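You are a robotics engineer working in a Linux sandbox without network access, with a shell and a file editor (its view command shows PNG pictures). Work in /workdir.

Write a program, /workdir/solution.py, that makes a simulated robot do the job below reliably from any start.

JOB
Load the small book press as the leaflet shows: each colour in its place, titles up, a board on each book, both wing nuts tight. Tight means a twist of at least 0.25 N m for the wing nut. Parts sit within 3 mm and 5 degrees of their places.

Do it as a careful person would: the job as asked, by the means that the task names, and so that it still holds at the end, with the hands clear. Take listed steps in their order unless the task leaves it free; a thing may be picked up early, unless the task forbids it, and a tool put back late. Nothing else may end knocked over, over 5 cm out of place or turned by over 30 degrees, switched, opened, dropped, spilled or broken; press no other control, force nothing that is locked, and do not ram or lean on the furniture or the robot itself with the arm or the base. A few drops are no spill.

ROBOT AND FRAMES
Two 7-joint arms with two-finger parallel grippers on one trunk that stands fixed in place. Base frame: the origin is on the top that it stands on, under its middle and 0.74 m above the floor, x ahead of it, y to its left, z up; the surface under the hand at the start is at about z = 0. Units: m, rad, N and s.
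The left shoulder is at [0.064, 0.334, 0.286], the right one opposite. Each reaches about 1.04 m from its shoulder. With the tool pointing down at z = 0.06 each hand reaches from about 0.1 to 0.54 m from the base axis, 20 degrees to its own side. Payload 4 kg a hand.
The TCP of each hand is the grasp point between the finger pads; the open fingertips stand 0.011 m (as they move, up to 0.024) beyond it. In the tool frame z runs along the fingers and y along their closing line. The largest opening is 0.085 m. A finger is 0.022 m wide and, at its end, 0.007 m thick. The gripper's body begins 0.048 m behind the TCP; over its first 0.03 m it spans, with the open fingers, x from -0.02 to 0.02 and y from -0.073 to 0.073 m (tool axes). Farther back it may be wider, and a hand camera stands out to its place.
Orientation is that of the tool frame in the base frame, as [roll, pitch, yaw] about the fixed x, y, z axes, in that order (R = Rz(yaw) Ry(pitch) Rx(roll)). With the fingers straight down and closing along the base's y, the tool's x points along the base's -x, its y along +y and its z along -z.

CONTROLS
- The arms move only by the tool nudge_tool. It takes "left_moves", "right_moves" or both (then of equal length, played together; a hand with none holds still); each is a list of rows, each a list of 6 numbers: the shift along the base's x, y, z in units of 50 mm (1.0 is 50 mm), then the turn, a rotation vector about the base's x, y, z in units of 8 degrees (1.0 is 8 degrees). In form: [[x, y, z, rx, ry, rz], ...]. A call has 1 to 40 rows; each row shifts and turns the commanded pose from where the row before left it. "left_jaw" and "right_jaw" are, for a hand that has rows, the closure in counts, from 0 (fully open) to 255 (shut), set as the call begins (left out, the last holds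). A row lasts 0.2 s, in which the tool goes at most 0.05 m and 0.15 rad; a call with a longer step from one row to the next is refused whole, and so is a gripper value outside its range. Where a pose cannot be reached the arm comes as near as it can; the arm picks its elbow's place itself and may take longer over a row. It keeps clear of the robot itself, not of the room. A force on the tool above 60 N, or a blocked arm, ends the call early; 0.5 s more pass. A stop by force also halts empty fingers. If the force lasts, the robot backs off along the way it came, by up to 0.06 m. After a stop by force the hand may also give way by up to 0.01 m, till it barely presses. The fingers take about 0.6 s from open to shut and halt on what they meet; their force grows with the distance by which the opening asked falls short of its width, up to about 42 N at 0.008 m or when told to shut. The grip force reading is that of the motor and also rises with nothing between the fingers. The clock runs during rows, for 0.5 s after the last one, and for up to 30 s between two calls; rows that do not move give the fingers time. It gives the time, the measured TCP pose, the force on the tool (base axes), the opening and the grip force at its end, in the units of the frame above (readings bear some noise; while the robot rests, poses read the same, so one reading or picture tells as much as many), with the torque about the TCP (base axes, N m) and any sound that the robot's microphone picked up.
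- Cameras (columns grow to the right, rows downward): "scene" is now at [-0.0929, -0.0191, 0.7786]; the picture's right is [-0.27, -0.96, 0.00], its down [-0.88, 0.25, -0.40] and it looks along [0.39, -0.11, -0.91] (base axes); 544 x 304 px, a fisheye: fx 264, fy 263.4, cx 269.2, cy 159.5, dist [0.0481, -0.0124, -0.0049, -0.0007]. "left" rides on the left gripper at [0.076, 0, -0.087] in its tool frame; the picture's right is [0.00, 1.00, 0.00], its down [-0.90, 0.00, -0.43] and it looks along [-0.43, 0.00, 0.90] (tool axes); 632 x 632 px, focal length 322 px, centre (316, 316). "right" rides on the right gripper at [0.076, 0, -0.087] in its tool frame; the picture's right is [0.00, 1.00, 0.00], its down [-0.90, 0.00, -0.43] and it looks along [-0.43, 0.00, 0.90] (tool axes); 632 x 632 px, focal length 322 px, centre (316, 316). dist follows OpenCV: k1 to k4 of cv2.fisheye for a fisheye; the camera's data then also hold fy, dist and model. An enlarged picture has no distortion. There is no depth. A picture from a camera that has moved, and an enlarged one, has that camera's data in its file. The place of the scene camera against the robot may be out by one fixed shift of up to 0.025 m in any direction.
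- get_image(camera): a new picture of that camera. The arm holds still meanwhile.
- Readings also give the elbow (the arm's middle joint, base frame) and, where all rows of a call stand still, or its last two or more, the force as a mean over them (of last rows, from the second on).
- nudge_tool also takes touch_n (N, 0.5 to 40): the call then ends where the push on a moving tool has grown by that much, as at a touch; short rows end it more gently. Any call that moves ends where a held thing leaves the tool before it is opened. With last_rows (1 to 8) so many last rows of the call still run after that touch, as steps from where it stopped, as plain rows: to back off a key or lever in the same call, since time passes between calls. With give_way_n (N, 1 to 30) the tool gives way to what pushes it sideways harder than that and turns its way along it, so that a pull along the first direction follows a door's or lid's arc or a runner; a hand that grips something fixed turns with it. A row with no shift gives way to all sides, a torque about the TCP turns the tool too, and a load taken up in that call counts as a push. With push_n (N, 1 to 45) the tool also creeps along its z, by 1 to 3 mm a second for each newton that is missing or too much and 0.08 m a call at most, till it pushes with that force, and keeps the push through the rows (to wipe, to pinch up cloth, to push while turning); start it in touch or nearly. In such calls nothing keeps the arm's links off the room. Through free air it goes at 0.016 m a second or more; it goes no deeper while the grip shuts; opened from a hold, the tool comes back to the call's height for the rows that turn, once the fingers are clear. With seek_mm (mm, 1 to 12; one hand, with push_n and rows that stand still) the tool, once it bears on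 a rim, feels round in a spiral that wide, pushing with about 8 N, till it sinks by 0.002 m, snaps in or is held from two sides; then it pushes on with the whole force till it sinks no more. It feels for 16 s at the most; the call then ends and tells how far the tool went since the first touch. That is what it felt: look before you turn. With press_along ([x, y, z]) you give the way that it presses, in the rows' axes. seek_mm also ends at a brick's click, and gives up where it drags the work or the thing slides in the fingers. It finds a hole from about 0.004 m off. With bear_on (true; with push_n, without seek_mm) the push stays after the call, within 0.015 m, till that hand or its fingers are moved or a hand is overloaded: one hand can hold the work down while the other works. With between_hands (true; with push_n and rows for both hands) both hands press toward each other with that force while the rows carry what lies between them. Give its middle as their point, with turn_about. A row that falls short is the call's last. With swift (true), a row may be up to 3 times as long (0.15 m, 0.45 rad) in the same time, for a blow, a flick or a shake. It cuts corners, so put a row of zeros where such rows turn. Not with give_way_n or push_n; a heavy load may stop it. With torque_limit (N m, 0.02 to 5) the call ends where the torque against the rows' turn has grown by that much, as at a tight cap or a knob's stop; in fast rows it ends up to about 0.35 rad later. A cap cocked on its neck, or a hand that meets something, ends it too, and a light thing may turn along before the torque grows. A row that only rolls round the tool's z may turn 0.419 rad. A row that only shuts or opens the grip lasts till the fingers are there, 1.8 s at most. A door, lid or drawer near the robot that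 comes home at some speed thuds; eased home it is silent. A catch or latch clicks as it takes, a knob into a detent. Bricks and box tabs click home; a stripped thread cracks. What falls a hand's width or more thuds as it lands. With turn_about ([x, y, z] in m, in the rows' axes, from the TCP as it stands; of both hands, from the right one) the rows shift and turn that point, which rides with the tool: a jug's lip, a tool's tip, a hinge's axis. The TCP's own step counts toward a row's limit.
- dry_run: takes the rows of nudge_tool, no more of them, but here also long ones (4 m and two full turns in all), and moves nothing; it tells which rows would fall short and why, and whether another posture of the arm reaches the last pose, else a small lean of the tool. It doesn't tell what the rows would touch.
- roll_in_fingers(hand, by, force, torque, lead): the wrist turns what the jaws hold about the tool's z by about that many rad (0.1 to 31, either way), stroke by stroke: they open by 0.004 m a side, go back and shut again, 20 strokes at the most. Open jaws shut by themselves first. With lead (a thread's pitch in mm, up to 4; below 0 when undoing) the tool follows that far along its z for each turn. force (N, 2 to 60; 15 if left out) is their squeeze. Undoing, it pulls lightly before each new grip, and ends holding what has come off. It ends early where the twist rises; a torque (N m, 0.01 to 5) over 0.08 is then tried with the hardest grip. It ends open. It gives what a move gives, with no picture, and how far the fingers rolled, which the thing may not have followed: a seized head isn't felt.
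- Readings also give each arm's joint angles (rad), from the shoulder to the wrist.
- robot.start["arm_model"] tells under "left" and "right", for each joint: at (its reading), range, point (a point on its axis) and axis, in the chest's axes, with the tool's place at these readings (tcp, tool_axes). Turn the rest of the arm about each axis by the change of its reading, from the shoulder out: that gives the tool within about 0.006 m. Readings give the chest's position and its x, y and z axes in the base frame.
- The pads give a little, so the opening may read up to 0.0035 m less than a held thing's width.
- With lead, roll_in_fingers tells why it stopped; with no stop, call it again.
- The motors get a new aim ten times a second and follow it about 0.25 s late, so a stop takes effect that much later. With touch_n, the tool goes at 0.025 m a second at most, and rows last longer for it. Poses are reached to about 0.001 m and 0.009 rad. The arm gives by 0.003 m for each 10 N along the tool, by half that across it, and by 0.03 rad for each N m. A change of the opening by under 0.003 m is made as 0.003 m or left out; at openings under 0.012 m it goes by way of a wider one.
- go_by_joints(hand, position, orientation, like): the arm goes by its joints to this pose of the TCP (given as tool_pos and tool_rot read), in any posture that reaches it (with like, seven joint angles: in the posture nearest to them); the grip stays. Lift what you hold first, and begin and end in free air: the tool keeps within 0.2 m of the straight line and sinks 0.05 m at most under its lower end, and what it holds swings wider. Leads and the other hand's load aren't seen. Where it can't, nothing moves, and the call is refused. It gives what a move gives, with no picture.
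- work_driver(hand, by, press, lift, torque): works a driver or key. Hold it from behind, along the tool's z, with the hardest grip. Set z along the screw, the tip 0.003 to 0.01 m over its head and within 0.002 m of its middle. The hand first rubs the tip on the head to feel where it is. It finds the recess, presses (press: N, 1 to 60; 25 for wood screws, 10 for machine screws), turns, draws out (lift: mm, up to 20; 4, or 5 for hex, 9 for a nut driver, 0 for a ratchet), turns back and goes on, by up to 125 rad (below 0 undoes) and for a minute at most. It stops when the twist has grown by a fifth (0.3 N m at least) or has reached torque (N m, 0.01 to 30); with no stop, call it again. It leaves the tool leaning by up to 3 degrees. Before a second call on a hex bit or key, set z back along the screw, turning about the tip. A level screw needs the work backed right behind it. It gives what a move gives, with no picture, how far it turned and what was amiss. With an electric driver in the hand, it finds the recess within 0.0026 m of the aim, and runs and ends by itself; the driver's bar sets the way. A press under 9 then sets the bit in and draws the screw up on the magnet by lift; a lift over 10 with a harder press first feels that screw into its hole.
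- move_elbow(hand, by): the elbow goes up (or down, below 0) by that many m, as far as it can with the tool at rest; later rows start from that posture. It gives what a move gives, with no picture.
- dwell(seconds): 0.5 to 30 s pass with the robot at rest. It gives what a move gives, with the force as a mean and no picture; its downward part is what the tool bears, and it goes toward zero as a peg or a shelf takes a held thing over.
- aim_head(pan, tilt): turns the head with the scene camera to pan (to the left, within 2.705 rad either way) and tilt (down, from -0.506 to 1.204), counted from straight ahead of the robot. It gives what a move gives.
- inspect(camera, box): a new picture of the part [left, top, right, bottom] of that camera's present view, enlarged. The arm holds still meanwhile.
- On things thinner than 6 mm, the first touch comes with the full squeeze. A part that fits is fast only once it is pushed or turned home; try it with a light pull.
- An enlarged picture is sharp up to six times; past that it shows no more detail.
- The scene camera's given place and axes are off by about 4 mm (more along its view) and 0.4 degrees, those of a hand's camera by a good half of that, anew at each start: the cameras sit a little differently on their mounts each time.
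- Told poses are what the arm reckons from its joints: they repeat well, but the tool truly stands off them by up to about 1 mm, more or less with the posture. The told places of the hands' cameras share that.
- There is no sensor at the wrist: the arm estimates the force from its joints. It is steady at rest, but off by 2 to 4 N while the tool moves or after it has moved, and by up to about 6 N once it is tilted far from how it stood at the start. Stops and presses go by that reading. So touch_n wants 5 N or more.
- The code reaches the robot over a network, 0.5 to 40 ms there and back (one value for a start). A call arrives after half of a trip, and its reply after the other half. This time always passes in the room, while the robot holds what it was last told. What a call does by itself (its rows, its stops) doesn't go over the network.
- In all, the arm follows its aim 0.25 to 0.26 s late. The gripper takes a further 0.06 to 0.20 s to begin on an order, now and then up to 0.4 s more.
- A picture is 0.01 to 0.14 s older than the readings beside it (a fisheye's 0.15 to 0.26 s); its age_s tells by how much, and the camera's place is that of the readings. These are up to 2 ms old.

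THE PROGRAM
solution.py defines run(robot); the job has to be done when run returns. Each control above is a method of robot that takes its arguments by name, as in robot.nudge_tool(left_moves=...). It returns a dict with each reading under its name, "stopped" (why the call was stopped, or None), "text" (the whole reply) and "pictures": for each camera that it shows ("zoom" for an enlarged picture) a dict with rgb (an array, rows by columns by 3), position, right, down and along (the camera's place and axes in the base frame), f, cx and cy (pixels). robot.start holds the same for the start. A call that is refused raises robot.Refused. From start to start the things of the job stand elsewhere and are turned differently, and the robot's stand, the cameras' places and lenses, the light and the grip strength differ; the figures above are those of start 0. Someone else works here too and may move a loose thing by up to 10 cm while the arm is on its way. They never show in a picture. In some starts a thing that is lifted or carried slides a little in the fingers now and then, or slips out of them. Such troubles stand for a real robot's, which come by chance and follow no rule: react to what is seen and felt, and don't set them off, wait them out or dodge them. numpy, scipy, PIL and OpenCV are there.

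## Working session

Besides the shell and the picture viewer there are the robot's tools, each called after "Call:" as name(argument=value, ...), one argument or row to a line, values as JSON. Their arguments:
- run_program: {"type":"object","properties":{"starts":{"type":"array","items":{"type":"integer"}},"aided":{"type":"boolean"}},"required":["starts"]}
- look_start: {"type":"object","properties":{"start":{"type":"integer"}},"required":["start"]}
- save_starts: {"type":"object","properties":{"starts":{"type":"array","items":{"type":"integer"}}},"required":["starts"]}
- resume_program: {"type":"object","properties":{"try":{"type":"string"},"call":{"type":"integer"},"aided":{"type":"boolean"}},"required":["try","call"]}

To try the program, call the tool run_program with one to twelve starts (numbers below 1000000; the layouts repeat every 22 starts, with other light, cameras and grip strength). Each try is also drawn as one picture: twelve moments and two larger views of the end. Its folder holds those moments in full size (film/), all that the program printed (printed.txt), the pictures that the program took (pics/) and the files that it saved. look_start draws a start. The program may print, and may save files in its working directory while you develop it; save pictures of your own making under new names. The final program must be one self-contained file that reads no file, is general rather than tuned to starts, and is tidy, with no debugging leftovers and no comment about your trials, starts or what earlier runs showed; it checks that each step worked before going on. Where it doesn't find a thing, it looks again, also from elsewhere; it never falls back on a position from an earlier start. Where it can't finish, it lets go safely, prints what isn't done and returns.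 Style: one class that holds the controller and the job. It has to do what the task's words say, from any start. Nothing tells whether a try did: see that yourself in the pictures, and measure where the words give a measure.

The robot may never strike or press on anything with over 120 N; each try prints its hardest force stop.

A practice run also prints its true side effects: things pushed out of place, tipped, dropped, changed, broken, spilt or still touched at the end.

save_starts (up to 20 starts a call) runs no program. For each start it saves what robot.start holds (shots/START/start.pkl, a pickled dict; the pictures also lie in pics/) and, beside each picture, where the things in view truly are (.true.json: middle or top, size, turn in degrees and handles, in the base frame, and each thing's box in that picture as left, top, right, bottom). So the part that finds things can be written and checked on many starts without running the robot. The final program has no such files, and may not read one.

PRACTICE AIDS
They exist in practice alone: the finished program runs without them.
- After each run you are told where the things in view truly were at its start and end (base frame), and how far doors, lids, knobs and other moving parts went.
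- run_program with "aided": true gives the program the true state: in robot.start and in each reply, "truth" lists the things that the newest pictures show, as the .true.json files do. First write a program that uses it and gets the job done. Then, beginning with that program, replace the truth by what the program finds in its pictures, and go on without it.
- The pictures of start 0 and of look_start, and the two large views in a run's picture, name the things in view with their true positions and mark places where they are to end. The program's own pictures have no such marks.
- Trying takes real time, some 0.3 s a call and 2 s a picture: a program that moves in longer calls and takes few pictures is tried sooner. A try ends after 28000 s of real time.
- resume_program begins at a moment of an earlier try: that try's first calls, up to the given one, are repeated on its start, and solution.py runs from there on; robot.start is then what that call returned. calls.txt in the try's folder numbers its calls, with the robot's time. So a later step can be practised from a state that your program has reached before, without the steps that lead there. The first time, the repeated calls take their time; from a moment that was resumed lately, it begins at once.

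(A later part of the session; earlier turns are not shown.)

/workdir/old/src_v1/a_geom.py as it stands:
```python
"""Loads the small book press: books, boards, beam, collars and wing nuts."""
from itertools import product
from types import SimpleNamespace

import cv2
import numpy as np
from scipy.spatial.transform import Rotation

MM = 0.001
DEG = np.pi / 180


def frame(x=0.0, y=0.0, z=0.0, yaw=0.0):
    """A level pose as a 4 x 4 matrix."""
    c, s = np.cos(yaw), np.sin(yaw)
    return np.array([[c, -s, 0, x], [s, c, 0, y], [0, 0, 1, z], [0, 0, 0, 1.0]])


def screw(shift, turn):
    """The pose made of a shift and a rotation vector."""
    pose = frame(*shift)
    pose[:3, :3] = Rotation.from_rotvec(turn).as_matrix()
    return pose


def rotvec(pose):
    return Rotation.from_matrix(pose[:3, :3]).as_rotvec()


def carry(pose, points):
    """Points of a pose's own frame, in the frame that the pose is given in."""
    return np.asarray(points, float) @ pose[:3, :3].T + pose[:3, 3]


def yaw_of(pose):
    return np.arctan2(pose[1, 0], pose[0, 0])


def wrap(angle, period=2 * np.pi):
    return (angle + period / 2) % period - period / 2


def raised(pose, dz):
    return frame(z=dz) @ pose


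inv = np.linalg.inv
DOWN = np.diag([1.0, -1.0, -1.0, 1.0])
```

```bash
cd /workdir && wc -l src/*.py dev/hook.py && cat build.sh && cat src/a_geom.py src/b_const.py src/c_fit.py
```

```text
   68 src/a_geom.py
   62 src/b_const.py
  146 src/c_fit.py
  390 src/d_find.py
  113 src/d_grip.py
  708 src/e_job.py
   54 dev/hook.py
 1541 total
#!/bin/bash
cd /workdir
cat src/*.py > solution.py
if [ "$1" != final ]; then cat dev/hook.py >> solution.py; fi
python3 -m py_compile solution.py && echo built
"""Loads the small book press: books, boards, beam, collars and wing nuts."""
import heapq
from collections import Counter
from functools import lru_cache
from itertools import product
from types import SimpleNamespace

import cv2
import numpy as np
from scipy.spatial.transform import Rotation

MM = 0.001
DEG = np.pi / 180


def frame(x=0.0, y=0.0, z=0.0, yaw=0.0):
    """A level pose as a 4 x 4 matrix."""
    c, s = np.cos(yaw), np.sin(yaw)
    return np.array([[c, -s, 0, x], [s, c, 0, y], [0, 0, 1, z], [0, 0, 0, 1.0]])


def screw(shift, turn):
    """The pose made of a shift and a rotation vector."""
    pose = frame(*shift)
    pose[:3, :3] = Rotation.from_rotvec(turn).as_matrix()
    return pose


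def rotvec(pose):
    return Rotation.from_matrix(pose[:3, :3]).as_rotvec()


def angle_of(pose):
    return np.linalg.norm(rotvec(pose))


def carry(pose, points):
    """Points of a pose's own frame, in the frame that the pose is given in."""
    return np.asarray(points, float) @ pose[:3, :3].T + pose[:3, 3]


def yaw_of(pose):
    return np.arctan2(pose[1, 0], pose[0, 0])


def wrap(angle, period=2 * np.pi):
    return (angle + period / 2) % period - period / 2


def raised(pose, dz):
    return frame(z=dz) @ pose


def level(pose):
    return frame(*pose[:3, 3], yaw_of(pose))


def tilt_of(pose):
    return np.arccos(np.clip(pose[2, 2], -1, 1))


def apart(a, b):
    """How far two poses lie from each other, seen from above."""
    return np.linalg.norm(a[:2, 3] - b[:2, 3])


inv = np.linalg.inv
DOWN = np.diag([1.0, -1.0, -1.0, 1.0])

# ---------------------------------------------------------------- the press and its parts
# A part's frame has its origin under its middle. The press's x runs from post to post and its
# y points to the fence; a book's y points to the head of its title.

BASE = np.array([240, 110, 22]) * MM
FENCE = np.array([150, 8, 30]) * MM
FENCE_Y = 43 * MM
PATCH = np.array([56.2, 76.2]) * MM
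STACK_X = 42 * MM
POST_X, POST_TOP, POST_RADIUS, TIP_RADIUS = 102 * MM, 132 * MM, 4 * MM, 3 * MM
THREAD_PITCH, NUT_SEAT = 1.25 * MM, 118 * MM
HUB_RADIUS, HUB_HEIGHT = 10.4 * MM, 12 * MM
WING = np.array([[10.3, 4.3], [17.9, 7.1], [23.4, 17.1], [19.8, 24.6], [12.2, 23.2], [7.1, 12.0]]) * MM
SIZE = {"book": np.array([52, 72, 14]) * MM, "board": np.array([56, 74, 9]) * MM,
        "beam": np.array([236, 34, 18]) * MM, "collar": np.array([24, 24, 9]) * MM,
        "nut": np.array([47, 20.8, 24.6]) * MM}

# The leaflet's layers from the bottom up, left and right as seen with the fence at the back.
LAYERS = [("red", "blue"), ("board", "board"), ("green", "yellow"), ("board", "board"),
          ("purple", "black"), ("board", "board")]
BOOKS = ("red", "blue", "green", "yellow", "purple", "black")
SLABS = ("book", "board")

# Colours as log(red / green) and log(blue / green), and how far glare or shade may scale them.
TINTS = {"red": (1.2, 0.0, 0.4, 1.4), "blue": (-0.62, 0.66, 0.4, 1.6),
         "green": (-0.95, -0.58, 0.4, 1.4), "yellow": (0.2, -1.25, 0.45, 1.6),
         "purple": (0.52, 0.88, 0.35, 1.4), "black": (-0.03, 0.12, 0.0, 1.6),
         "board": (0.14, -0.27, 0.55, 1.7), "beam": (0.46, -0.28, 0.45, 1.6),
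         "collar": (0.0, 0.02, 0.0, 1.0), "nut": (0.27, -1.0, 0.5, 1.8),
         "base": (-0.36, -0.18, 0.3, 1.6), "fence": (0.31, -0.5, 0.5, 1.8)}
PAPER_TINT = np.array([0.04, -0.1])

# The turns (roll, pitch and yaw, in degrees) after which a part fits its place as before.
ALIKE = {"book": [(0, 0, 0)], "nut": [(0, 0, yaw) for yaw in range(0, 360, 30)],
         "collar": list(product((0, 180), [0], range(0, 360, 30))),
         "board": list(product((0, 180), [0], (0, 180))), "beam": list(product((0, 180), [0], (0, 180)))}

# The rolls and pitches at which a part that has fallen is looked for.
SLAB_RESTS = [(0, 0), (25, 0), (55, 0), (90, 0), (0, 25), (0, 55), (0, 90)]
RESTS = {"book": SLAB_RESTS, "board": SLAB_RESTS, "beam": [(0, 0), (30, 0), (90, 0)],
         "collar": [(0, 0), (30, 0), (90, 0)],
         "nut": [(0, 0), (30, 0), (0, 30), (90, -20), (90, 0), (90, 20), (145, 0), (180, 0)]}

TRAY_FLOOR = 3 * MM  # about where the loose parts lie
SURE = 0.5  # the merit from which a part counts as seen

TWIST_LIMIT = 0.6  # N m at which turning a nut ends
TWIST_TIGHT = 0.4  # N m that a nut must then still hold

# ---------------------------------------------------------------- the robot

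HANDS = {"left": 1, "right": -1}
SHOULDER = np.array([0.062, 0.333, 0.286])
WRIST_BACK = 0.3095  # from the TCP to the wrist's bend
WRIST_RANGE = (0.252, 0.722)  # from the shoulder to the wrist's bend
OPEN = 85 * MM
PAST_WINGS = 58 * MM  # an opening at which the fingers turn clear of a nut
CARRY_HEIGHT = 0.19  # of the TCP: what it holds then clears the posts
LOOK_HEIGHT = 0.07  # above a grip, for a close look
TIP_RISE = {"book": 2.5 * MM, "board": 1.8 * MM, "beam": 4 * MM, "collar": 1.5 * MM, "nut": 2.5 * MM}
NO_WAY = 10  # the cost from which a grip is of no use


# ---------------------------------------------------------------- fitting a model to pictures
# A model is an array with a row for each point on an edge: place (3), direction (3), kind and
# the number of its stroke. Outlines run anticlockwise, so that the inside is on their left.

STEP, LIGHT, DARK, LINE = range(4)  # any change; inside lighter; inside darker; a thin line


def stroke(a, b, kind=STEP, pitch=1.5 * MM):
    a, b = np.asarray(a, float), np.asarray(b, float)
    length = np.linalg.norm(b - a)
    n = max(3, int(length / pitch))
    points = a + np.linspace(0.06, 0.94, n)[:, None] * (b - a)
    return np.c_[points, np.tile((b - a) / length, (n, 1)), np.full(n, kind)]


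def corners(half_x, half_y, z, x=0.0, y=0.0):
    return np.array([[x - half_x, y - half_y, z], [x + half_x, y - half_y, z],
                     [x + half_x, y + half_y, z], [x - half_x, y + half_y, z]])


def outline(points, kind=STEP, pitch=1.5 * MM):
    return [stroke(a, b, kind, pitch) for a, b in zip(points, np.roll(points, -1, 0))]


def arc(radius, z, kind=STEP, x=0.0, start=0.0, span=2 * np.pi, n=48):
    a = start + (np.arange(n) + 0.5) * span / n
    return np.c_[x + radius * np.cos(a), radius * np.sin(a), np.full(n, z),
                 -np.sin(a), np.cos(a), np.zeros(n), np.full(n, kind)]


def join(strokes):
    return np.vstack([np.c_[s, np.full(len(s), k)] for k, s in enumerate(strokes)])


def pixels(view, points):
    """Where points of the camera's frame lie in the picture."""
    return view.centre + view.f * points[..., :2] / np.maximum(points[..., 2:], 1e-3)


def sample(image, uv):
    uv = uv.astype(np.float32)
    return cv2.remap(image, uv[..., 0], uv[..., 1], cv2.INTER_LINEAR, borderMode=cv2.BORDER_REPLICATE)


def in_sight(view, uv, margin=2):
    size = np.array(view.image.shape[1::-1])
    inside = np.all((uv >= margin) & (uv < size - 1 - margin), -1)
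    at = np.clip(np.rint(uv).astype(int), 0, size - 1)
    return inside & view.clear[at[..., 1], at[..., 0]]


def find_edges(view, pose, model, reach):
    """Looks across each of the model's edges, as far as reach, for its like in the picture."""
    to_camera = inv(view.camera) @ pose
    rows = model(inv(to_camera)[:3, 3])
    points = carry(to_camera, rows[:, :3])
    uv = pixels(view, points)
    along = pixels(view, points + 1e-4 * rows[:, 3:6] @ to_camera[:3, :3].T) - uv
    along /= np.linalg.norm(along, axis=1, keepdims=True) + 1e-12
    seen = in_sight(view, uv)
    rows, uv, along, depth = rows[seen], uv[seen], along[seen], points[seen, 2]
    if len(rows) < 8:
        return None
    across = np.c_[-along[:, 1], along[:, 0]]
    scale = view.f / np.median(depth)
    span = max(2.5, reach * scale)
    step = max(0.5, span / 16)
    blur = float(np.round(max(0.8, step), 1))
    if blur not in view.blurred:
        view.blurred[blur] = cv2.GaussianBlur(view.image, (0, 0), blur)
    lag = max(1, int(round(1.0 / step)))
    wide = max(lag, int(round(max(1.5, 0.6 * MM * scale) / step)))
    n = int(np.ceil(span / step))
    offsets = np.arange(-n - wide, n + wide + 1) * step
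    line = uv[:, None] + offsets[None, :, None] * across[:, None]
    side = max(1.0, min(0.4 * MM * scale, 2.0)) * along[:, None]
    profile = sum(sample(view.blurred[blur], line + k * side) for k in (-1, 0, 1)) / 3

    def shifted(k):
        return profile[:, wide + k:wide + k + 2 * n + 1]

    change = (shifted(-lag) - shifted(lag)) / (shifted(0).mean(-1, keepdims=True).mean(1, keepdims=True) + 20)
    bump = (2 * shifted(0) - shifted(-wide) - shifted(wide)).mean(-1) / (shifted(0).mean((1, 2))[:, None] + 20)
    kind = rows[:, 6:7]
    response = np.select([kind == STEP, kind == LIGHT, kind == DARK],
                         [np.sqrt((change ** 2).mean(-1)), change.mean(-1), -change.mean(-1)],
                         bump * np.sign(bump[:, n // 2:n + n // 2 + 1].max(1).mean()
                                        + bump[:, n // 2:n + n // 2 + 1].min(1).mean()))
    response = np.maximum(response, 0)
    pooled = response.copy()
    for number in np.unique(rows[:, 7]):
        own = rows[:, 7] == number
        pooled[own] = cv2.blur(np.sqrt(response[own]), (1, 5), borderType=cv2.BORDER_REPLICATE) ** 2
    peaks = (pooled[:, 1:-1] >= pooled[:, :-2]) & (pooled[:, 1:-1] > pooled[:, 2:])
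    near = np.exp(-1.5 * (np.arange(1 - n, n) / n) ** 2)
    best = np.argmax(np.sqrt(pooled[:, 1:-1]) * peaks * near, 1) + 1
    each = np.arange(len(rows))
    left, top, right = (pooled[each, best + k] for k in (-1, 0, 1))
    fine = np.clip(0.5 * (left - right) / np.minimum(left - 2 * top + right, -1e-9), -0.5, 0.5)
    found = peaks.any(1) & (top > 0.018)
    return SimpleNamespace(points=rows[:, :3], stroke=rows[:, 7], across=across, scale=scale,
                           weight=found * np.minimum(1, top / 0.06),
                           at=uv + ((best - n + fine) * step)[:, None] * across)


def misses(view, pose, edges):
    """How far (m) the model's edges lie from those found, and how that changes with the model's
    pose and with the camera's, each moved in its own frame."""
    to_camera = inv(view.camera) @ pose
    points = carry(to_camera, edges.points)
    miss = np.sum((pixels(view, points) - edges.at) * edges.across, 1) / edges.scale
    slope = np.c_[edges.across, -np.sum(edges.across * points[:, :2], 1) / points[:, 2]]
    slope *= view.f / points[:, 2:] / edges.scale
    own = slope @ to_camera[:3, :3]
    return miss, np.c_[own, np.cross(edges.points, own)], -np.c_[slope, np.cross(points, slope)]


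def fit(views, pose, model, freedom, reach=4 * MM, mount_freedom=None):
    """Moves a model onto its edges in the pictures. Freedom is how far the pose may be wrong, in
    its own frame. With mount_freedom the camera's place on the hand is put right as well."""
    first, mend = pose, np.eye(4)
    told = [view.camera for view in views]
    spread = np.r_[freedom, np.full(6, 1e-9) if mount_freedom is None else mount_freedom]
    grain = max(0.12 * MM, 0.45 * np.linalg.norm(told[0][:3, 3] - pose[:3, 3]) / views[0].f)
    support = 0.0
    reaches = [r for r in reach * 0.6 ** np.arange(8) if r > 0.7 * MM] + [0.7 * MM] * 2
    for reach in reaches:
        found = [(view, edges) for view in views if (edges := find_edges(view, pose, model, reach))]
        if not found:
            return SimpleNamespace(pose=pose, support=0.0, mend=mend, doubt=spread[:6])
        weight = np.concatenate([edges.weight for _, edges in found])
        for soft in np.maximum(grain, reach * np.array([0.5, 0.3, 0.2, 0.15])):
            miss, by_pose, by_mount = (np.concatenate(x) for x in zip(*(misses(v, pose, e) for v, e in found)))
            trust = weight / (1 + (miss / soft) ** 2) ** 2 / (5 * soft) ** 2
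            slope = np.c_[by_pose, by_mount]
            gone = np.concatenate([np.r_[d[:3, 3], rotvec(d)] for d in (inv(first) @ pose, mend)])
            stiffness = slope.T @ (slope * trust[:, None]) + np.diag(spread ** -2.0)
            change = -np.linalg.solve(stiffness, slope.T @ (trust * miss) + gone / spread ** 2)
            pose, mend = pose @ screw(change[:3], change[3:6]), mend @ screw(change[6:9], change[9:])
            for view, camera in zip(views, told):
                view.camera = camera @ mend
        support = np.mean((weight > 0) * (np.abs(miss) < 2.5 * grain))
    return SimpleNamespace(pose=pose, support=support, mend=mend,
                           doubt=np.sqrt(np.diag(inv(stiffness)))[:6])
```

```bash
cd /workdir && cat src/d_find.py src/d_grip.py
```

```text
# ---------------------------------------------------------------- the parts' shapes

def kind_of(name):
    return "book" if name in BOOKS else name


def size_of(name):
    return SIZE[kind_of(name)]


def box_of(pose, size):
    """The corners of a box that stands on a pose."""
    return carry(pose, np.vstack([corners(*size[:2] / 2, z) for z in (0, size[2])]))


def cloud(pose, size, pitch=4 * MM):
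    """Points that fill a box which stands on a pose."""
    steps = [np.linspace(0, side, int(side / pitch) + 2) for side in size]
    return carry(pose, np.stack(np.meshgrid(*steps), -1).reshape(-1, 3) - [*size[:2] / 2, 0])


def gaps(pose, size, points):
    """How far points lie outside a box that stands on a pose; below 0 inside it."""
    return (np.abs(carry(inv(pose), points) - [0, 0, size[2] / 2]) - size / 2).max(1)


def middle_of(name, pose):
    return carry(pose, [0, 0, size_of(name)[2] / 2])


def floor_of(name, pose):
    """The height of a part's lowest point."""
    size = size_of(name)
    if name == "collar":
        points = np.vstack([arc(size[0] / 2, z)[:, :3] for z in (0, size[2])])
    elif name == "nut":
        points = np.vstack([arc(HUB_RADIUS, z)[:, :3] for z in (0, HUB_HEIGHT)] + wing_rims())
    else:
        points = box_of(np.eye(4), size)
    return carry(pose, points)[:, 2].min()


def turned(name, roll, pitch=0, yaw=0):
    """A turn of a part about its middle, given in degrees."""
    middle, turn = frame(z=size_of(name)[2] / 2), np.eye(4)
    turn[:3, :3] = Rotation.from_euler("xyz", [roll, pitch, yaw], degrees=True).as_matrix()
    return middle @ turn @ inv(middle)


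def resting(name, roll, pitch):
    """A part's pose when it rests so turned on z = 0, with its middle over the origin."""
    pose = turned(name, roll, pitch)
    return raised(pose, -floor_of(name, pose))


def overlap(a, b):
    """Whether two parts that were seen would fill the same space."""
    size = size_of(a.name)
    core = cloud(a.pose @ frame(z=0.3 * size[2]), size * [0.7, 0.7, 0.4], 6 * MM)
    return gaps(b.pose, size_of(b.name), core).min() < 0


def places():
    """The parts in the order of loading, each with its place in the press's frame."""
    z = BASE[2]
    for layer in LAYERS:
        yield from ((name, frame(side * STACK_X, 0, z)) for name, side in zip(layer, (-1, 1)))
        z += size_of(layer[0])[2]
    yield "beam", frame(z=z)
    z += SIZE["beam"][2]
    for name in ("collar", "nut"):
        yield from ((name, frame(side * POST_X, 0, z)) for side in (-1, 1))
        z += SIZE[name][2]


# ---------------------------------------------------------------- their edges, as an eye sees them

def slab_model(kind):
    size = SIZE[kind]
    half, middle = size / 2 - 0.12 * MM, np.array([0, 0, size[2] / 2])

    def model(eye):
        toward = eye - middle

        def shows(axis, sign):
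            return (sign * toward[axis] - half[axis]) * np.delete(size, axis).min() > 0.5 * MM * np.linalg.norm(toward)

        strokes = []
        for (along, a, b), sign_a, sign_b in product(((0, 1, 2), (1, 0, 2), (2, 0, 1)), (-1, 1), (-1, 1)):
            if (shows(a, sign_a) or shows(b, sign_b)) and (along < 2 or abs(toward[2]) < np.hypot(*toward[:2])):
                ends = np.zeros((2, 3))
                ends[:, along], ends[:, a], ends[:, b] = (-1, 1), sign_a, sign_b
                strokes.append(stroke(*(middle + ends * half), pitch=3 * MM if kind == "beam" else 1.5 * MM))
        if kind == "beam":
            strokes += [arc(4.85 * MM, size[2] * (toward[2] > 0), DARK, x) for x in (-POST_X, POST_X)]
        return join(strokes)
    return model


def cover_model(eye):
    """A book's front cover with its printed border."""
    z = SIZE["book"][2]
    return join(outline(corners(20.15 * MM, 30.65 * MM, z, x=1.45 * MM), LINE, 1 * MM)
                + outline(corners(25.85 * MM, 35.8 * MM, z - 0.2 * MM), STEP, 2.5 * MM))


def flanks(radius, low, high, eye, x=0.0):
    toward = np.arctan2(eye[1], eye[0] - x)
    aside = radius * np.array([-np.sin(toward), np.cos(toward), 0])
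    return [stroke([x, 0, low] + k * aside, [x, 0, high] + k * aside, pitch=2 * MM) for k in (-1, 1)]


def drum_strokes(radius, bore, height, eye):
    near, far = (height, 0) if eye[2] > height / 2 else (0, height)
    toward = np.arctan2(eye[1], eye[0])
    strokes = [arc(radius, near), arc(bore, near, n=32), arc(radius, far, start=toward - 1, span=2, n=18)]
    return strokes + flanks(radius, 0, height, eye) * int(abs(eye[2]) < np.hypot(*eye[:2]))


def collar_model(eye):
    return join(drum_strokes(SIZE["collar"][0] / 2, 4.5 * MM, SIZE["collar"][2], eye))


def wing_rims():
    return [np.c_[side * WING[:, 0], np.full(len(WING), face * 2.2 * MM), WING[:, 1]]
            for side in (-1, 1) for face in (-1, 1)]


def nut_model(eye):
    hub = join(drum_strokes(HUB_RADIUS, 4.3 * MM, HUB_HEIGHT, eye))
    hub = hub[(np.abs(hub[:, 1]) > 3.5 * MM) | (np.abs(hub[:, 0]) < 7 * MM) | (hub[:, 2] < 3 * MM)]
    wings = join([stroke(a, b, pitch=1.2 * MM) for rim in wing_rims() for a, b in zip(rim, rim[1:])
                  if a[1] * (eye[1] - a[1]) > 0 or np.cross(b - a, [0, a[0], 0]) @ (eye - a) > 0])
    wings[:, 7] += hub[:, 7].max() + 1
    boxes = [([x - 5 * MM, -2 * MM, 10 * MM], [x + 5 * MM, 2 * MM, 22 * MM]) for x in (-16 * MM, 16 * MM)]
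    return unhidden(np.vstack([hub, wings]), eye, boxes)


def post_strokes(eye, x, low):
    """A post's two flanks from the height low up, and its tip."""
    toward = np.arctan2(eye[1], eye[0] - x)
    strokes = [arc(TIP_RADIUS, POST_TOP, x=x, n=24),
               arc(POST_RADIUS, POST_TOP - 2 * MM, x=x, start=toward + 1.3, span=2 * np.pi - 2.6, n=20)]
    if np.hypot(eye[1], eye[0] - x) > 3 * POST_RADIUS:
        strokes += flanks(POST_RADIUS - 0.1 * MM, low, POST_TOP - 3 * MM, eye, x)
    return strokes


def rounded_strokes(size, eye, rounding, y=0.0, z=0.0):
    """The silhouette of a box with rounded edges: for each side its top edge, or its foot if that shows."""
    half = size[:2] / 2 - 0.4 * rounding
    top = outline(corners(*half, z + size[2] - 0.4 * rounding, y=y), pitch=2.5 * MM)
    foot = outline(corners(*half, z + 0.4 * rounding, y=y), pitch=2.5 * MM)
    facing = np.array([y - eye[1], eye[0], eye[1] - y, -eye[0]]) - half[[1, 0, 1, 0]]
    shown = facing * size[2] / max(eye[2] - z, 0.01) > 0.5 * MM
    return [low if shows else high for high, low, shows in zip(top, foot, shown)]


def patch_strokes(x):
    return outline(corners(*PATCH / 2, BASE[2] + 0.2 * MM, x=x), LIGHT)


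def fence_box():
    return ([-FENCE[0] / 2, FENCE_Y - FENCE[1] / 2, BASE[2]],
            [FENCE[0] / 2, FENCE_Y + FENCE[1] / 2, BASE[2] + FENCE[2]])


def patches_model(eye):
    return unhidden(join(patch_strokes(-STACK_X) + patch_strokes(STACK_X)), eye, [fence_box()])


def press_model(loaded):
    """The press's edges that show beside the parts loaded into it."""
    boxes = [(box.min(0), box.max(0)) for box in (box_of(place, size_of(name)) for name, place in loaded)]

    def model(eye):
        strokes = rounded_strokes(BASE, eye, 1.5 * MM) + rounded_strokes(FENCE, eye, 0.8 * MM, FENCE_Y, BASE[2])
        for side in (-1, 1):
            strokes += post_strokes(eye, side * POST_X, BASE[2] + 10 * MM)
            if not any(low[0] < side * STACK_X < high[0] for low, high in boxes):
                strokes += patch_strokes(side * STACK_X)
        return unhidden(join(strokes), eye, boxes + [fence_box()])
    return model


def unhidden(rows, eye, boxes):
    """The rows of a model that none of the boxes hides from the eye."""
    ray = eye - rows[:, :3]
    ray[np.abs(ray) < 1e-9] = 1e-9
    keep = np.ones(len(rows), bool)
    for low, high in boxes:
        a, b = (np.add(low, 0.5 * MM) - rows[:, :3]) / ray, (np.add(high, -0.5 * MM) - rows[:, :3]) / ray
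        keep &= np.maximum(np.minimum(a, b).max(1), 0) >= np.maximum(a, b).min(1)
    return rows[keep]


MODELS = {"book": slab_model("book"), "board": slab_model("board"), "beam": slab_model("beam"),
          "collar": collar_model, "nut": nut_model}


# ---------------------------------------------------------------- searching a picture

def grid(xs, ys, z):
    return np.array([[x, y, z] for x in xs for y in ys])


def colour_points(name):
    """Points of a part at which its colour shows."""
    x, y, z = size_of(name)
    if name == "collar":
        return arc(8.5 * MM, z / 2, n=8)[:, :3]
    if name == "nut":
        return np.vstack([arc(7.5 * MM, 8 * MM, n=6)[:, :3], grid(np.array([-20, -17, -14, 14, 17, 20]) * MM, [0], 18 * MM)])
    return grid(np.array([-0.3, -0.15, 0.15, 0.3]) * x, np.array([-0.32, 0, 0.32]) * y, z / 2)


def part_stencil(name, rest=(0, 0)):
    """What a search for a part looks for: its edges and colours, the poses to try, and how finely."""
    step, grain = {"beam": (3, 2), "collar": (15, 1), "nut": (12, 1.2)}.get(name, (6, 2))
    span = 360 if any(rest) else 1 if name == "collar" else 180
    return SimpleNamespace(model=MODELS[kind_of(name)], colours={name: colour_points(name)}, size=size_of(name),
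                           poses=[frame(yaw=yaw * DEG) @ resting(name, *rest) for yaw in range(0, span, step)],
                           grain=grain * MM, flat=not any(rest))


def press_stencil(empty):
    top = BASE[2] + FENCE[2]
    edges = outline(corners(*BASE[:2] / 2, BASE[2]), pitch=20 * MM)
    edges += outline(corners(*FENCE[:2] / 2, top, y=FENCE_Y), pitch=15 * MM)[::2]
    edges += [edge[::8] for x in (-STACK_X, STACK_X) for edge in patch_strokes(x) if empty]
    colours = {"base": grid(np.array([-110, -85, 85, 110]) * MM, np.array([-45, -25, 25]) * MM, BASE[2]),
               "fence": grid(np.linspace(-60, 60, 7) * MM, [FENCE_Y], top)}
    return SimpleNamespace(model=lambda eye: np.vstack(edges), colours=colours, size=BASE,
                           poses=[frame(yaw=yaw * DEG) for yaw in range(0, 360, 3)], grain=2.5 * MM, flat=True)


def tint(view, rgb):
    tone = np.log(rgb + 6.0)
    return np.stack([tone[..., 0] - tone[..., 1], tone[..., 2] - tone[..., 1]], -1) - view.cast


def likeness(tints, name):
    """From 0 to 1, how well tints match a named colour."""
    a, b, least, most = TINTS[name]
    own = np.array([a, b], np.float32)
    nearest = np.clip(tints @ own / (own @ own), least, most)[..., None] * own
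    spread = 0.1 + 0.12 * np.linalg.norm(nearest, axis=-1)
    return 1 / (1 + (np.linalg.norm(tints - nearest, axis=-1) / spread) ** 4)


def colours_at(view, pose, points):
    """The picture's colours at points of a pose's frame, and which of them are in sight."""
    points = carry(inv(view.camera) @ pose, points)
    uv = pixels(view, points)
    return sample(view.image, uv.reshape(-1, uv.shape[-2], 2)).reshape(points.shape), in_sight(view, uv)


def search(view, stencil, floor, middle, half, most):
    """Likely poses of a thing that rests at the height floor within half of middle, with their scores."""
    grain = stencil.grain
    pad = int(np.linalg.norm(stencil.size) / 2 / grain) + 4
    nx, ny = (2 * (np.asarray(half) / grain).astype(int) + 1) * np.ones(2, int)
    xs, ys = (middle[k] + (np.arange(n + 2 * pad) - pad - n // 2) * grain for k, n in enumerate((nx, ny)))
    eye = (view.camera[:3, 3] - [*middle[:2], floor]) * ([0, 0, 1] if stencil.flat else 1)
    soft = SimpleNamespace(**{**vars(view), "image": cv2.GaussianBlur(view.image, (0, 0), max(0.4 * grain * view.f / eye[2], 0.3))})
    sheet = np.dstack([*np.meshgrid(xs, ys), np.zeros((len(ys), len(xs)))])

    @lru_cache(None)
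    def plan(layer):
        return colours_at(soft, frame(z=floor + layer * grain), sheet)

    @lru_cache(None)
    def contrasts(layer):
        rgb, seen = plan(layer)
        tone = cv2.GaussianBlur(np.log(rgb + 15.0), (0, 0), 0.8)
        gx, gy = (cv2.Sobel(tone, cv2.CV_32F, *d, scale=1 / 8) for d in ((1, 0), (0, 1)))
        xx, xy, yy = (gx * gx).mean(-1), (gx * gy).mean(-1), (gy * gy).mean(-1)
        power = [np.sqrt(np.abs(yy * np.cos(a) ** 2 - xy * np.sin(2 * a) + xx * np.sin(a) ** 2))
                 for a in np.arange(8, dtype=np.float32) * np.pi / 8]
        seen = cv2.erode(seen.astype(np.uint8), np.ones((5, 5), np.uint8)) > 0
        return [np.where(seen, np.maximum(power[k] - 0.7 * power[k - 4], 0) / (power[k] + 0.03), 0.15) for k in range(8)]

    @lru_cache(None)
    def matches(layer, colour):
        rgb, seen = plan(layer)
        return np.where(seen, likeness(tint(view, rgb), colour), 0.3)

    def mean_of(chart, points):
        total = np.zeros((ny, nx), np.float32)
        for k, (i, j, layer) in enumerate(np.rint(points / grain).astype(int) + [pad, pad, 0]):
            total += chart(k, layer)[j:j + ny, i:i + nx]
        return total / len(points)

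    best, best_pose = np.zeros((ny, nx), np.float32), np.zeros((ny, nx), int)
    for number, pose in enumerate(stencil.poses):
        rows = stencil.model(carry(inv(pose), eye))
        rows = rows[::len(rows) // 100 + 1]
        along = rows[:, 3:6] @ pose[:3, :3].T
        along = along - along[:, 2:] * eye / eye[2]
        bins = np.rint(np.arctan2(along[:, 1], along[:, 0]) * 8 / np.pi).astype(int) % 8
        score = mean_of(lambda k, layer: contrasts(layer)[bins[k]], carry(pose, rows[:, :3]))
        for colour, points in stencil.colours.items():
            score *= 0.15 + 0.85 * mean_of(lambda k, layer: matches(layer, colour), carry(pose, points))
        best_pose[score > best] = number
        best = np.maximum(best, score)
    found = []
    while len(found) < most and best.max() > 0.12:
        j, i = np.unravel_index(np.argmax(best), best.shape)
        found.append((float(best[j, i]), frame(xs[i + pad], ys[j + pad], floor) @ stencil.poses[best_pose[j, i]]))
        cv2.circle(best, (int(i), int(j)), int(min(stencil.size[:2]) * 0.7 / grain), 0, -1)
    return found


# ---------------------------------------------------------------- measuring a part

def facing(view, pose):
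    """The cosine of the angle at which a camera sees a part's upper face."""
    eye = carry(inv(pose), view.camera[:3, 3])
    return eye[2] / np.linalg.norm(eye)


def lettering(view, pose):
    """How much print shows where a book's title belongs."""
    band = grid(np.r_[-15:-5.5:0.7, 6:15.5:0.7] * MM, np.r_[9:17:0.7] * MM, SIZE["book"][2])
    rgb, seen = colours_at(view, pose, band)
    if seen.mean() < 0.3 or facing(view, pose) < 0.2:
        return 0.0
    light = rgb[seen].mean(-1)
    return np.std(light) / (np.mean(light) + 20)


def right_way_round(views, pose):
    """A book's pose, turned so that its title is where the pictures show it, and whether they do."""
    poses = [pose @ turned("book", roll, 0, yaw) for roll in (0, 180) for yaw in (0, 180)]
    amounts = [max(lettering(view, each) for view in views) for each in poses]
    best = int(np.argmax(amounts))
    if amounts[best] > max(0.045, 1.8 * amounts[best ^ 1]):
        return poses[best], True
    return poses[2 * (max(facing(view, pose) for view in views) > 0.7)], False


def colour_match(view, name, pose):
    """From 0 to 1, how well a part in this pose has its own colour, and a slab another one around it."""
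    rgb, seen = colours_at(view, pose, colour_points(name))
    if seen.sum() < 3:
        return 0.0
    typical = np.median(rgb[seen], 0)
    own = float(likeness(tint(view, typical), name))
    if kind_of(name) not in SLABS:
        return own
    if own < 0.8 * max(likeness(tint(view, typical), other) for other in BOOKS + ("board",)):
        return 0.0
    around = box_of(inv(view.camera) @ pose @ frame(z=-3 * MM), size_of(name) + 6 * MM)
    rim = cv2.convexHull(pixels(view, around).astype(np.float32))[:, 0]
    rgb = sample(view.image, np.linspace(rim, np.roll(rim, -1, 0), 12))
    return own * min(1, 2 * np.mean(np.abs(np.log((rgb + 10) / (typical + 10))).max(-1) > 0.15))


def measure(views, name, pose, freedom, reach=4 * MM):
    """A part's pose from its edges, starting from a near one, with how sure it is from 0 to 1."""
    freedom = np.array(freedom) * [1, 1, 1, 1, 1, 1e-4 if name == "collar" else 1]
    part = fit(views, pose, MODELS[kind_of(name)], freedom, reach)
    if name in BOOKS:
        part.pose, titled = right_way_round(views, part.pose)
        if titled and min(facing(view, part.pose) for view in views) > 0.35:
            part = fit(views, part.pose, cover_model, freedom, 2 * MM)
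    part.name = name
    part.merit = part.support * max(colour_match(view, name, part.pose) for view in views)
    return part


def nut_on_post(view, seat):
    """The pose of a nut on the post of a seat, if there is one. Its height follows from where the
    post's tip shows in its bore."""
    guesses = [pose for rise in (0, 4 * MM) for _, pose in search(view, part_stencil("nut"), seat[2, 3] + rise, seat[:2, 3], 5 * MM, 1)]
    nuts = [measure([view], "nut", frame(*seat[:2, 3], pose[2, 3], yaw_of(pose)), [0.001, 0.001, 0.004, 0.002, 0.002, 0.2], 3 * MM)
            for pose in guesses]
    nut = max(nuts, key=lambda nut: nut.merit, default=None)
    if nut is None or nut.merit < 0.8 * SURE:
        return None
    hub, top = carry(nut.pose, [0, 0, HUB_HEIGHT]), seat[2, 3] + POST_TOP - NUT_SEAT
    ray = (view.camera[:3, 3] - hub) / (view.camera[2, 3] - hub[2])
    tips = [fit([view], frame(*(hub + ray * rise)[:2], top), lambda eye: join([arc(TIP_RADIUS, 0)]),
                [0.001, 0.001] + [1e-6] * 4, 0.7 * MM) for rise in np.arange(-2, 2.1, 0.5) * MM]
    tip = max(tips, key=lambda tip: tip.support)
    if tip.support > 0.7:
        hub = hub + ray * ((tip.pose[:2, 3] - hub[:2]) @ ray[:2]) / (ray[:2] @ ray[:2])
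    return frame(*hub[:2], hub[2] - HUB_HEIGHT, yaw_of(nut.pose))


# ---------------------------------------------------------------- the hand's shape, and grips

def fingertip(width):
    """How far the fingertips stand beyond the TCP at an opening."""
    link = 57.15 * MM
    return np.sqrt(link ** 2 - (width / 2 - 5 * MM) ** 2) - 32.1 * MM


def hand_boxes(width):
    """The gripper as boxes in the tool's frame; its body and its camera come last."""
    h, t = width / 2 / MM, fingertip(width) / MM
    finger = [([-11, h, t - 39], [11, h + 7.5, t]), ([-8, h + 7, t - 39], [8, h + 13, t - 12]),
              ([-13.5, h + 1, t - 66], [13.5, h + 27, t - 38]),
              ([-19.5, h - 3, t - 75], [19.5, h + 15, t - 43]),
              ([-13.5, 20, -100], [13.5, 54 + 0.45 * h, -48])]
    boxes = finger + [([a[0], -b[1], a[2]], [b[0], -a[1], b[2]]) for a, b in finger]
    boxes += [([-19, -25, -80], [19, 25, -53]), ([-38, -45, -340], [38, 45, -78]),
              ([38, -26, -135], [104, 26, -74])]
    return np.array(boxes) * MM


@lru_cache(None)
def hand_corners(width):
    return np.array([list(product(*box.T)) for box in hand_boxes(width)])


def hide(view, points):
    """Marks what lies behind a convex body as out of sight."""
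    uv = pixels(view, carry(inv(view.camera), points))
    hidden = np.zeros(view.clear.shape, np.uint8)
    cv2.fillConvexPoly(hidden, cv2.convexHull(np.clip(uv, -2e4, 2e4).astype(np.int32)), 1)
    view.clear = view.clear & (cv2.dilate(hidden, np.ones((7, 7), np.uint8)) == 0)


def clearance(tool, width, points):
    """How near the hand comes to any of the points."""
    points = carry(inv(tool), points)
    points = points[(np.abs(points[:, 1]) < 0.09) & (np.abs(points[:, 0] - 0.03) < 0.09), None]
    boxes = hand_boxes(width)
    outside = np.maximum(np.maximum(boxes[:, 0] - points, points - boxes[:, 1]), 0)
    return np.linalg.norm(outside, axis=-1).min(initial=0.02)


@lru_cache(None)
def grips(kind):
    """The ways to hold a part: the tool's pose in the part's frame, the width, how awkward the grip
    is, and whether the part can be put into the press with it."""
    x, y, z = SIZE[kind]
    slab = kind in SLABS
    spans = {"collar": [(yaw, x) for yaw in range(0, 180, 30)], "beam": [(0, y)],
             "nut": [(0, y), (90, x)]}.get(kind, [(90, x), (0, y)])
    offsets = (0, -10, 10, -20, 20) if slab else (0, -20, 20) if kind == "beam" else (0,)
    leans = (0, -8, 8, -15, 15, -22, 22, -33, 33, -45, 45, -90, 90)
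    ways = []
    for (yaw, width), end, offset, lean, shallow, roll in product(spans, (0, 180), offsets, leans, (0, 2), (0, 180)):
        rise = z / 2 if abs(lean) == 90 else TIP_RISE[kind] + (shallow + 11 * abs(np.sin(lean * DEG))) * MM
        tips = frame(yaw=(yaw + end) * DEG) @ frame(offset * MM, 0, rise) @ screw([0, 0, 0], [0, lean * DEG, 0])
        crosswise = width == spans[0][1]
        ways.append(SimpleNamespace(
            pose=turned(kind, roll) @ tips @ frame(z=fingertip(width)) @ DOWN, width=width,
            awkward=abs(offset) / 40 + min(abs(lean) / 15, 1) ** 2 + abs(lean) / 90 + shallow + 2 * (not crosswise),
            exact=crosswise and lean == 0 if kind == "nut" else abs(lean) < 25))
    return ways


def crowding(name, pose, grip, points):
    """What a grip on a part costs for coming near the points, or near what the part rests on."""
    tool, floor = pose @ grip.pose, floor_of(name, pose)
    if carry(tool, hand_corners(grip.width))[..., 2].min() < floor + 1 * MM:
        return NO_WAY
    points = points[points[:, 2] > floor + 3 * MM]
    gap = min(clearance(tool, opening, points) for opening in (grip.width, grip.width + 10 * MM))
    return 4 * max(0, 1 - gap / (6 * MM)) ** 2 + NO_WAY * (gap < 1.5 * MM)


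def overhead(tool):
    """A pose, raised if it is lower than things are carried."""
    return raised(tool, max(0, CARRY_HEIGHT - tool[2, 3]))


def from_shoulder(hand, tool):
    """Where the wrist's bend is from the shoulder."""
    return carry(tool, [0, 0, -WRIST_BACK]) - SHOULDER * [1, HANDS[hand], 1]


def bearing(hand, tool):
    x, y, _ = from_shoulder(hand, tool)
    return np.arctan2(y, x)


def wrist_roll(hand, tool):
    return wrap(yaw_of(tool) - bearing(hand, tool))


def strain(hand, tool):
    """About 0 for a pose that the arm takes with ease, and over NO_WAY for one that it cannot take."""
    reach = np.linalg.norm(from_shoulder(hand, tool))
    spare = min(reach - WRIST_RANGE[0], WRIST_RANGE[1] - reach)
    roll, lean = abs(wrist_roll(hand, tool)), tilt_of(tool @ DOWN)
    if spare < 0 or roll > 2.85 or lean > 58 * DEG:
        return 2 * NO_WAY
    return max(0, 1 - spare / 0.02) ** 2 + (roll / 2.6) ** 6 + (lean / (50 * DEG)) ** 4


def pointing_down(hand, point, roll):
    """The tool's pose at a point with a given roll of the wrist, moved into the arm's reach if need be."""
    tool = frame(*point) @ DOWN
    x, y, z = from_shoulder(hand, tool)
    least, most = np.sqrt(np.maximum((WRIST_RANGE + np.array([0.02, -0.02])) ** 2 - z ** 2, 0))
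    shift = np.array([x, y]) * (np.clip(np.hypot(x, y), least, most) / np.hypot(x, y) - 1)
    return frame(*shift) @ frame(*point, bearing(hand, tool) + roll) @ DOWN
```

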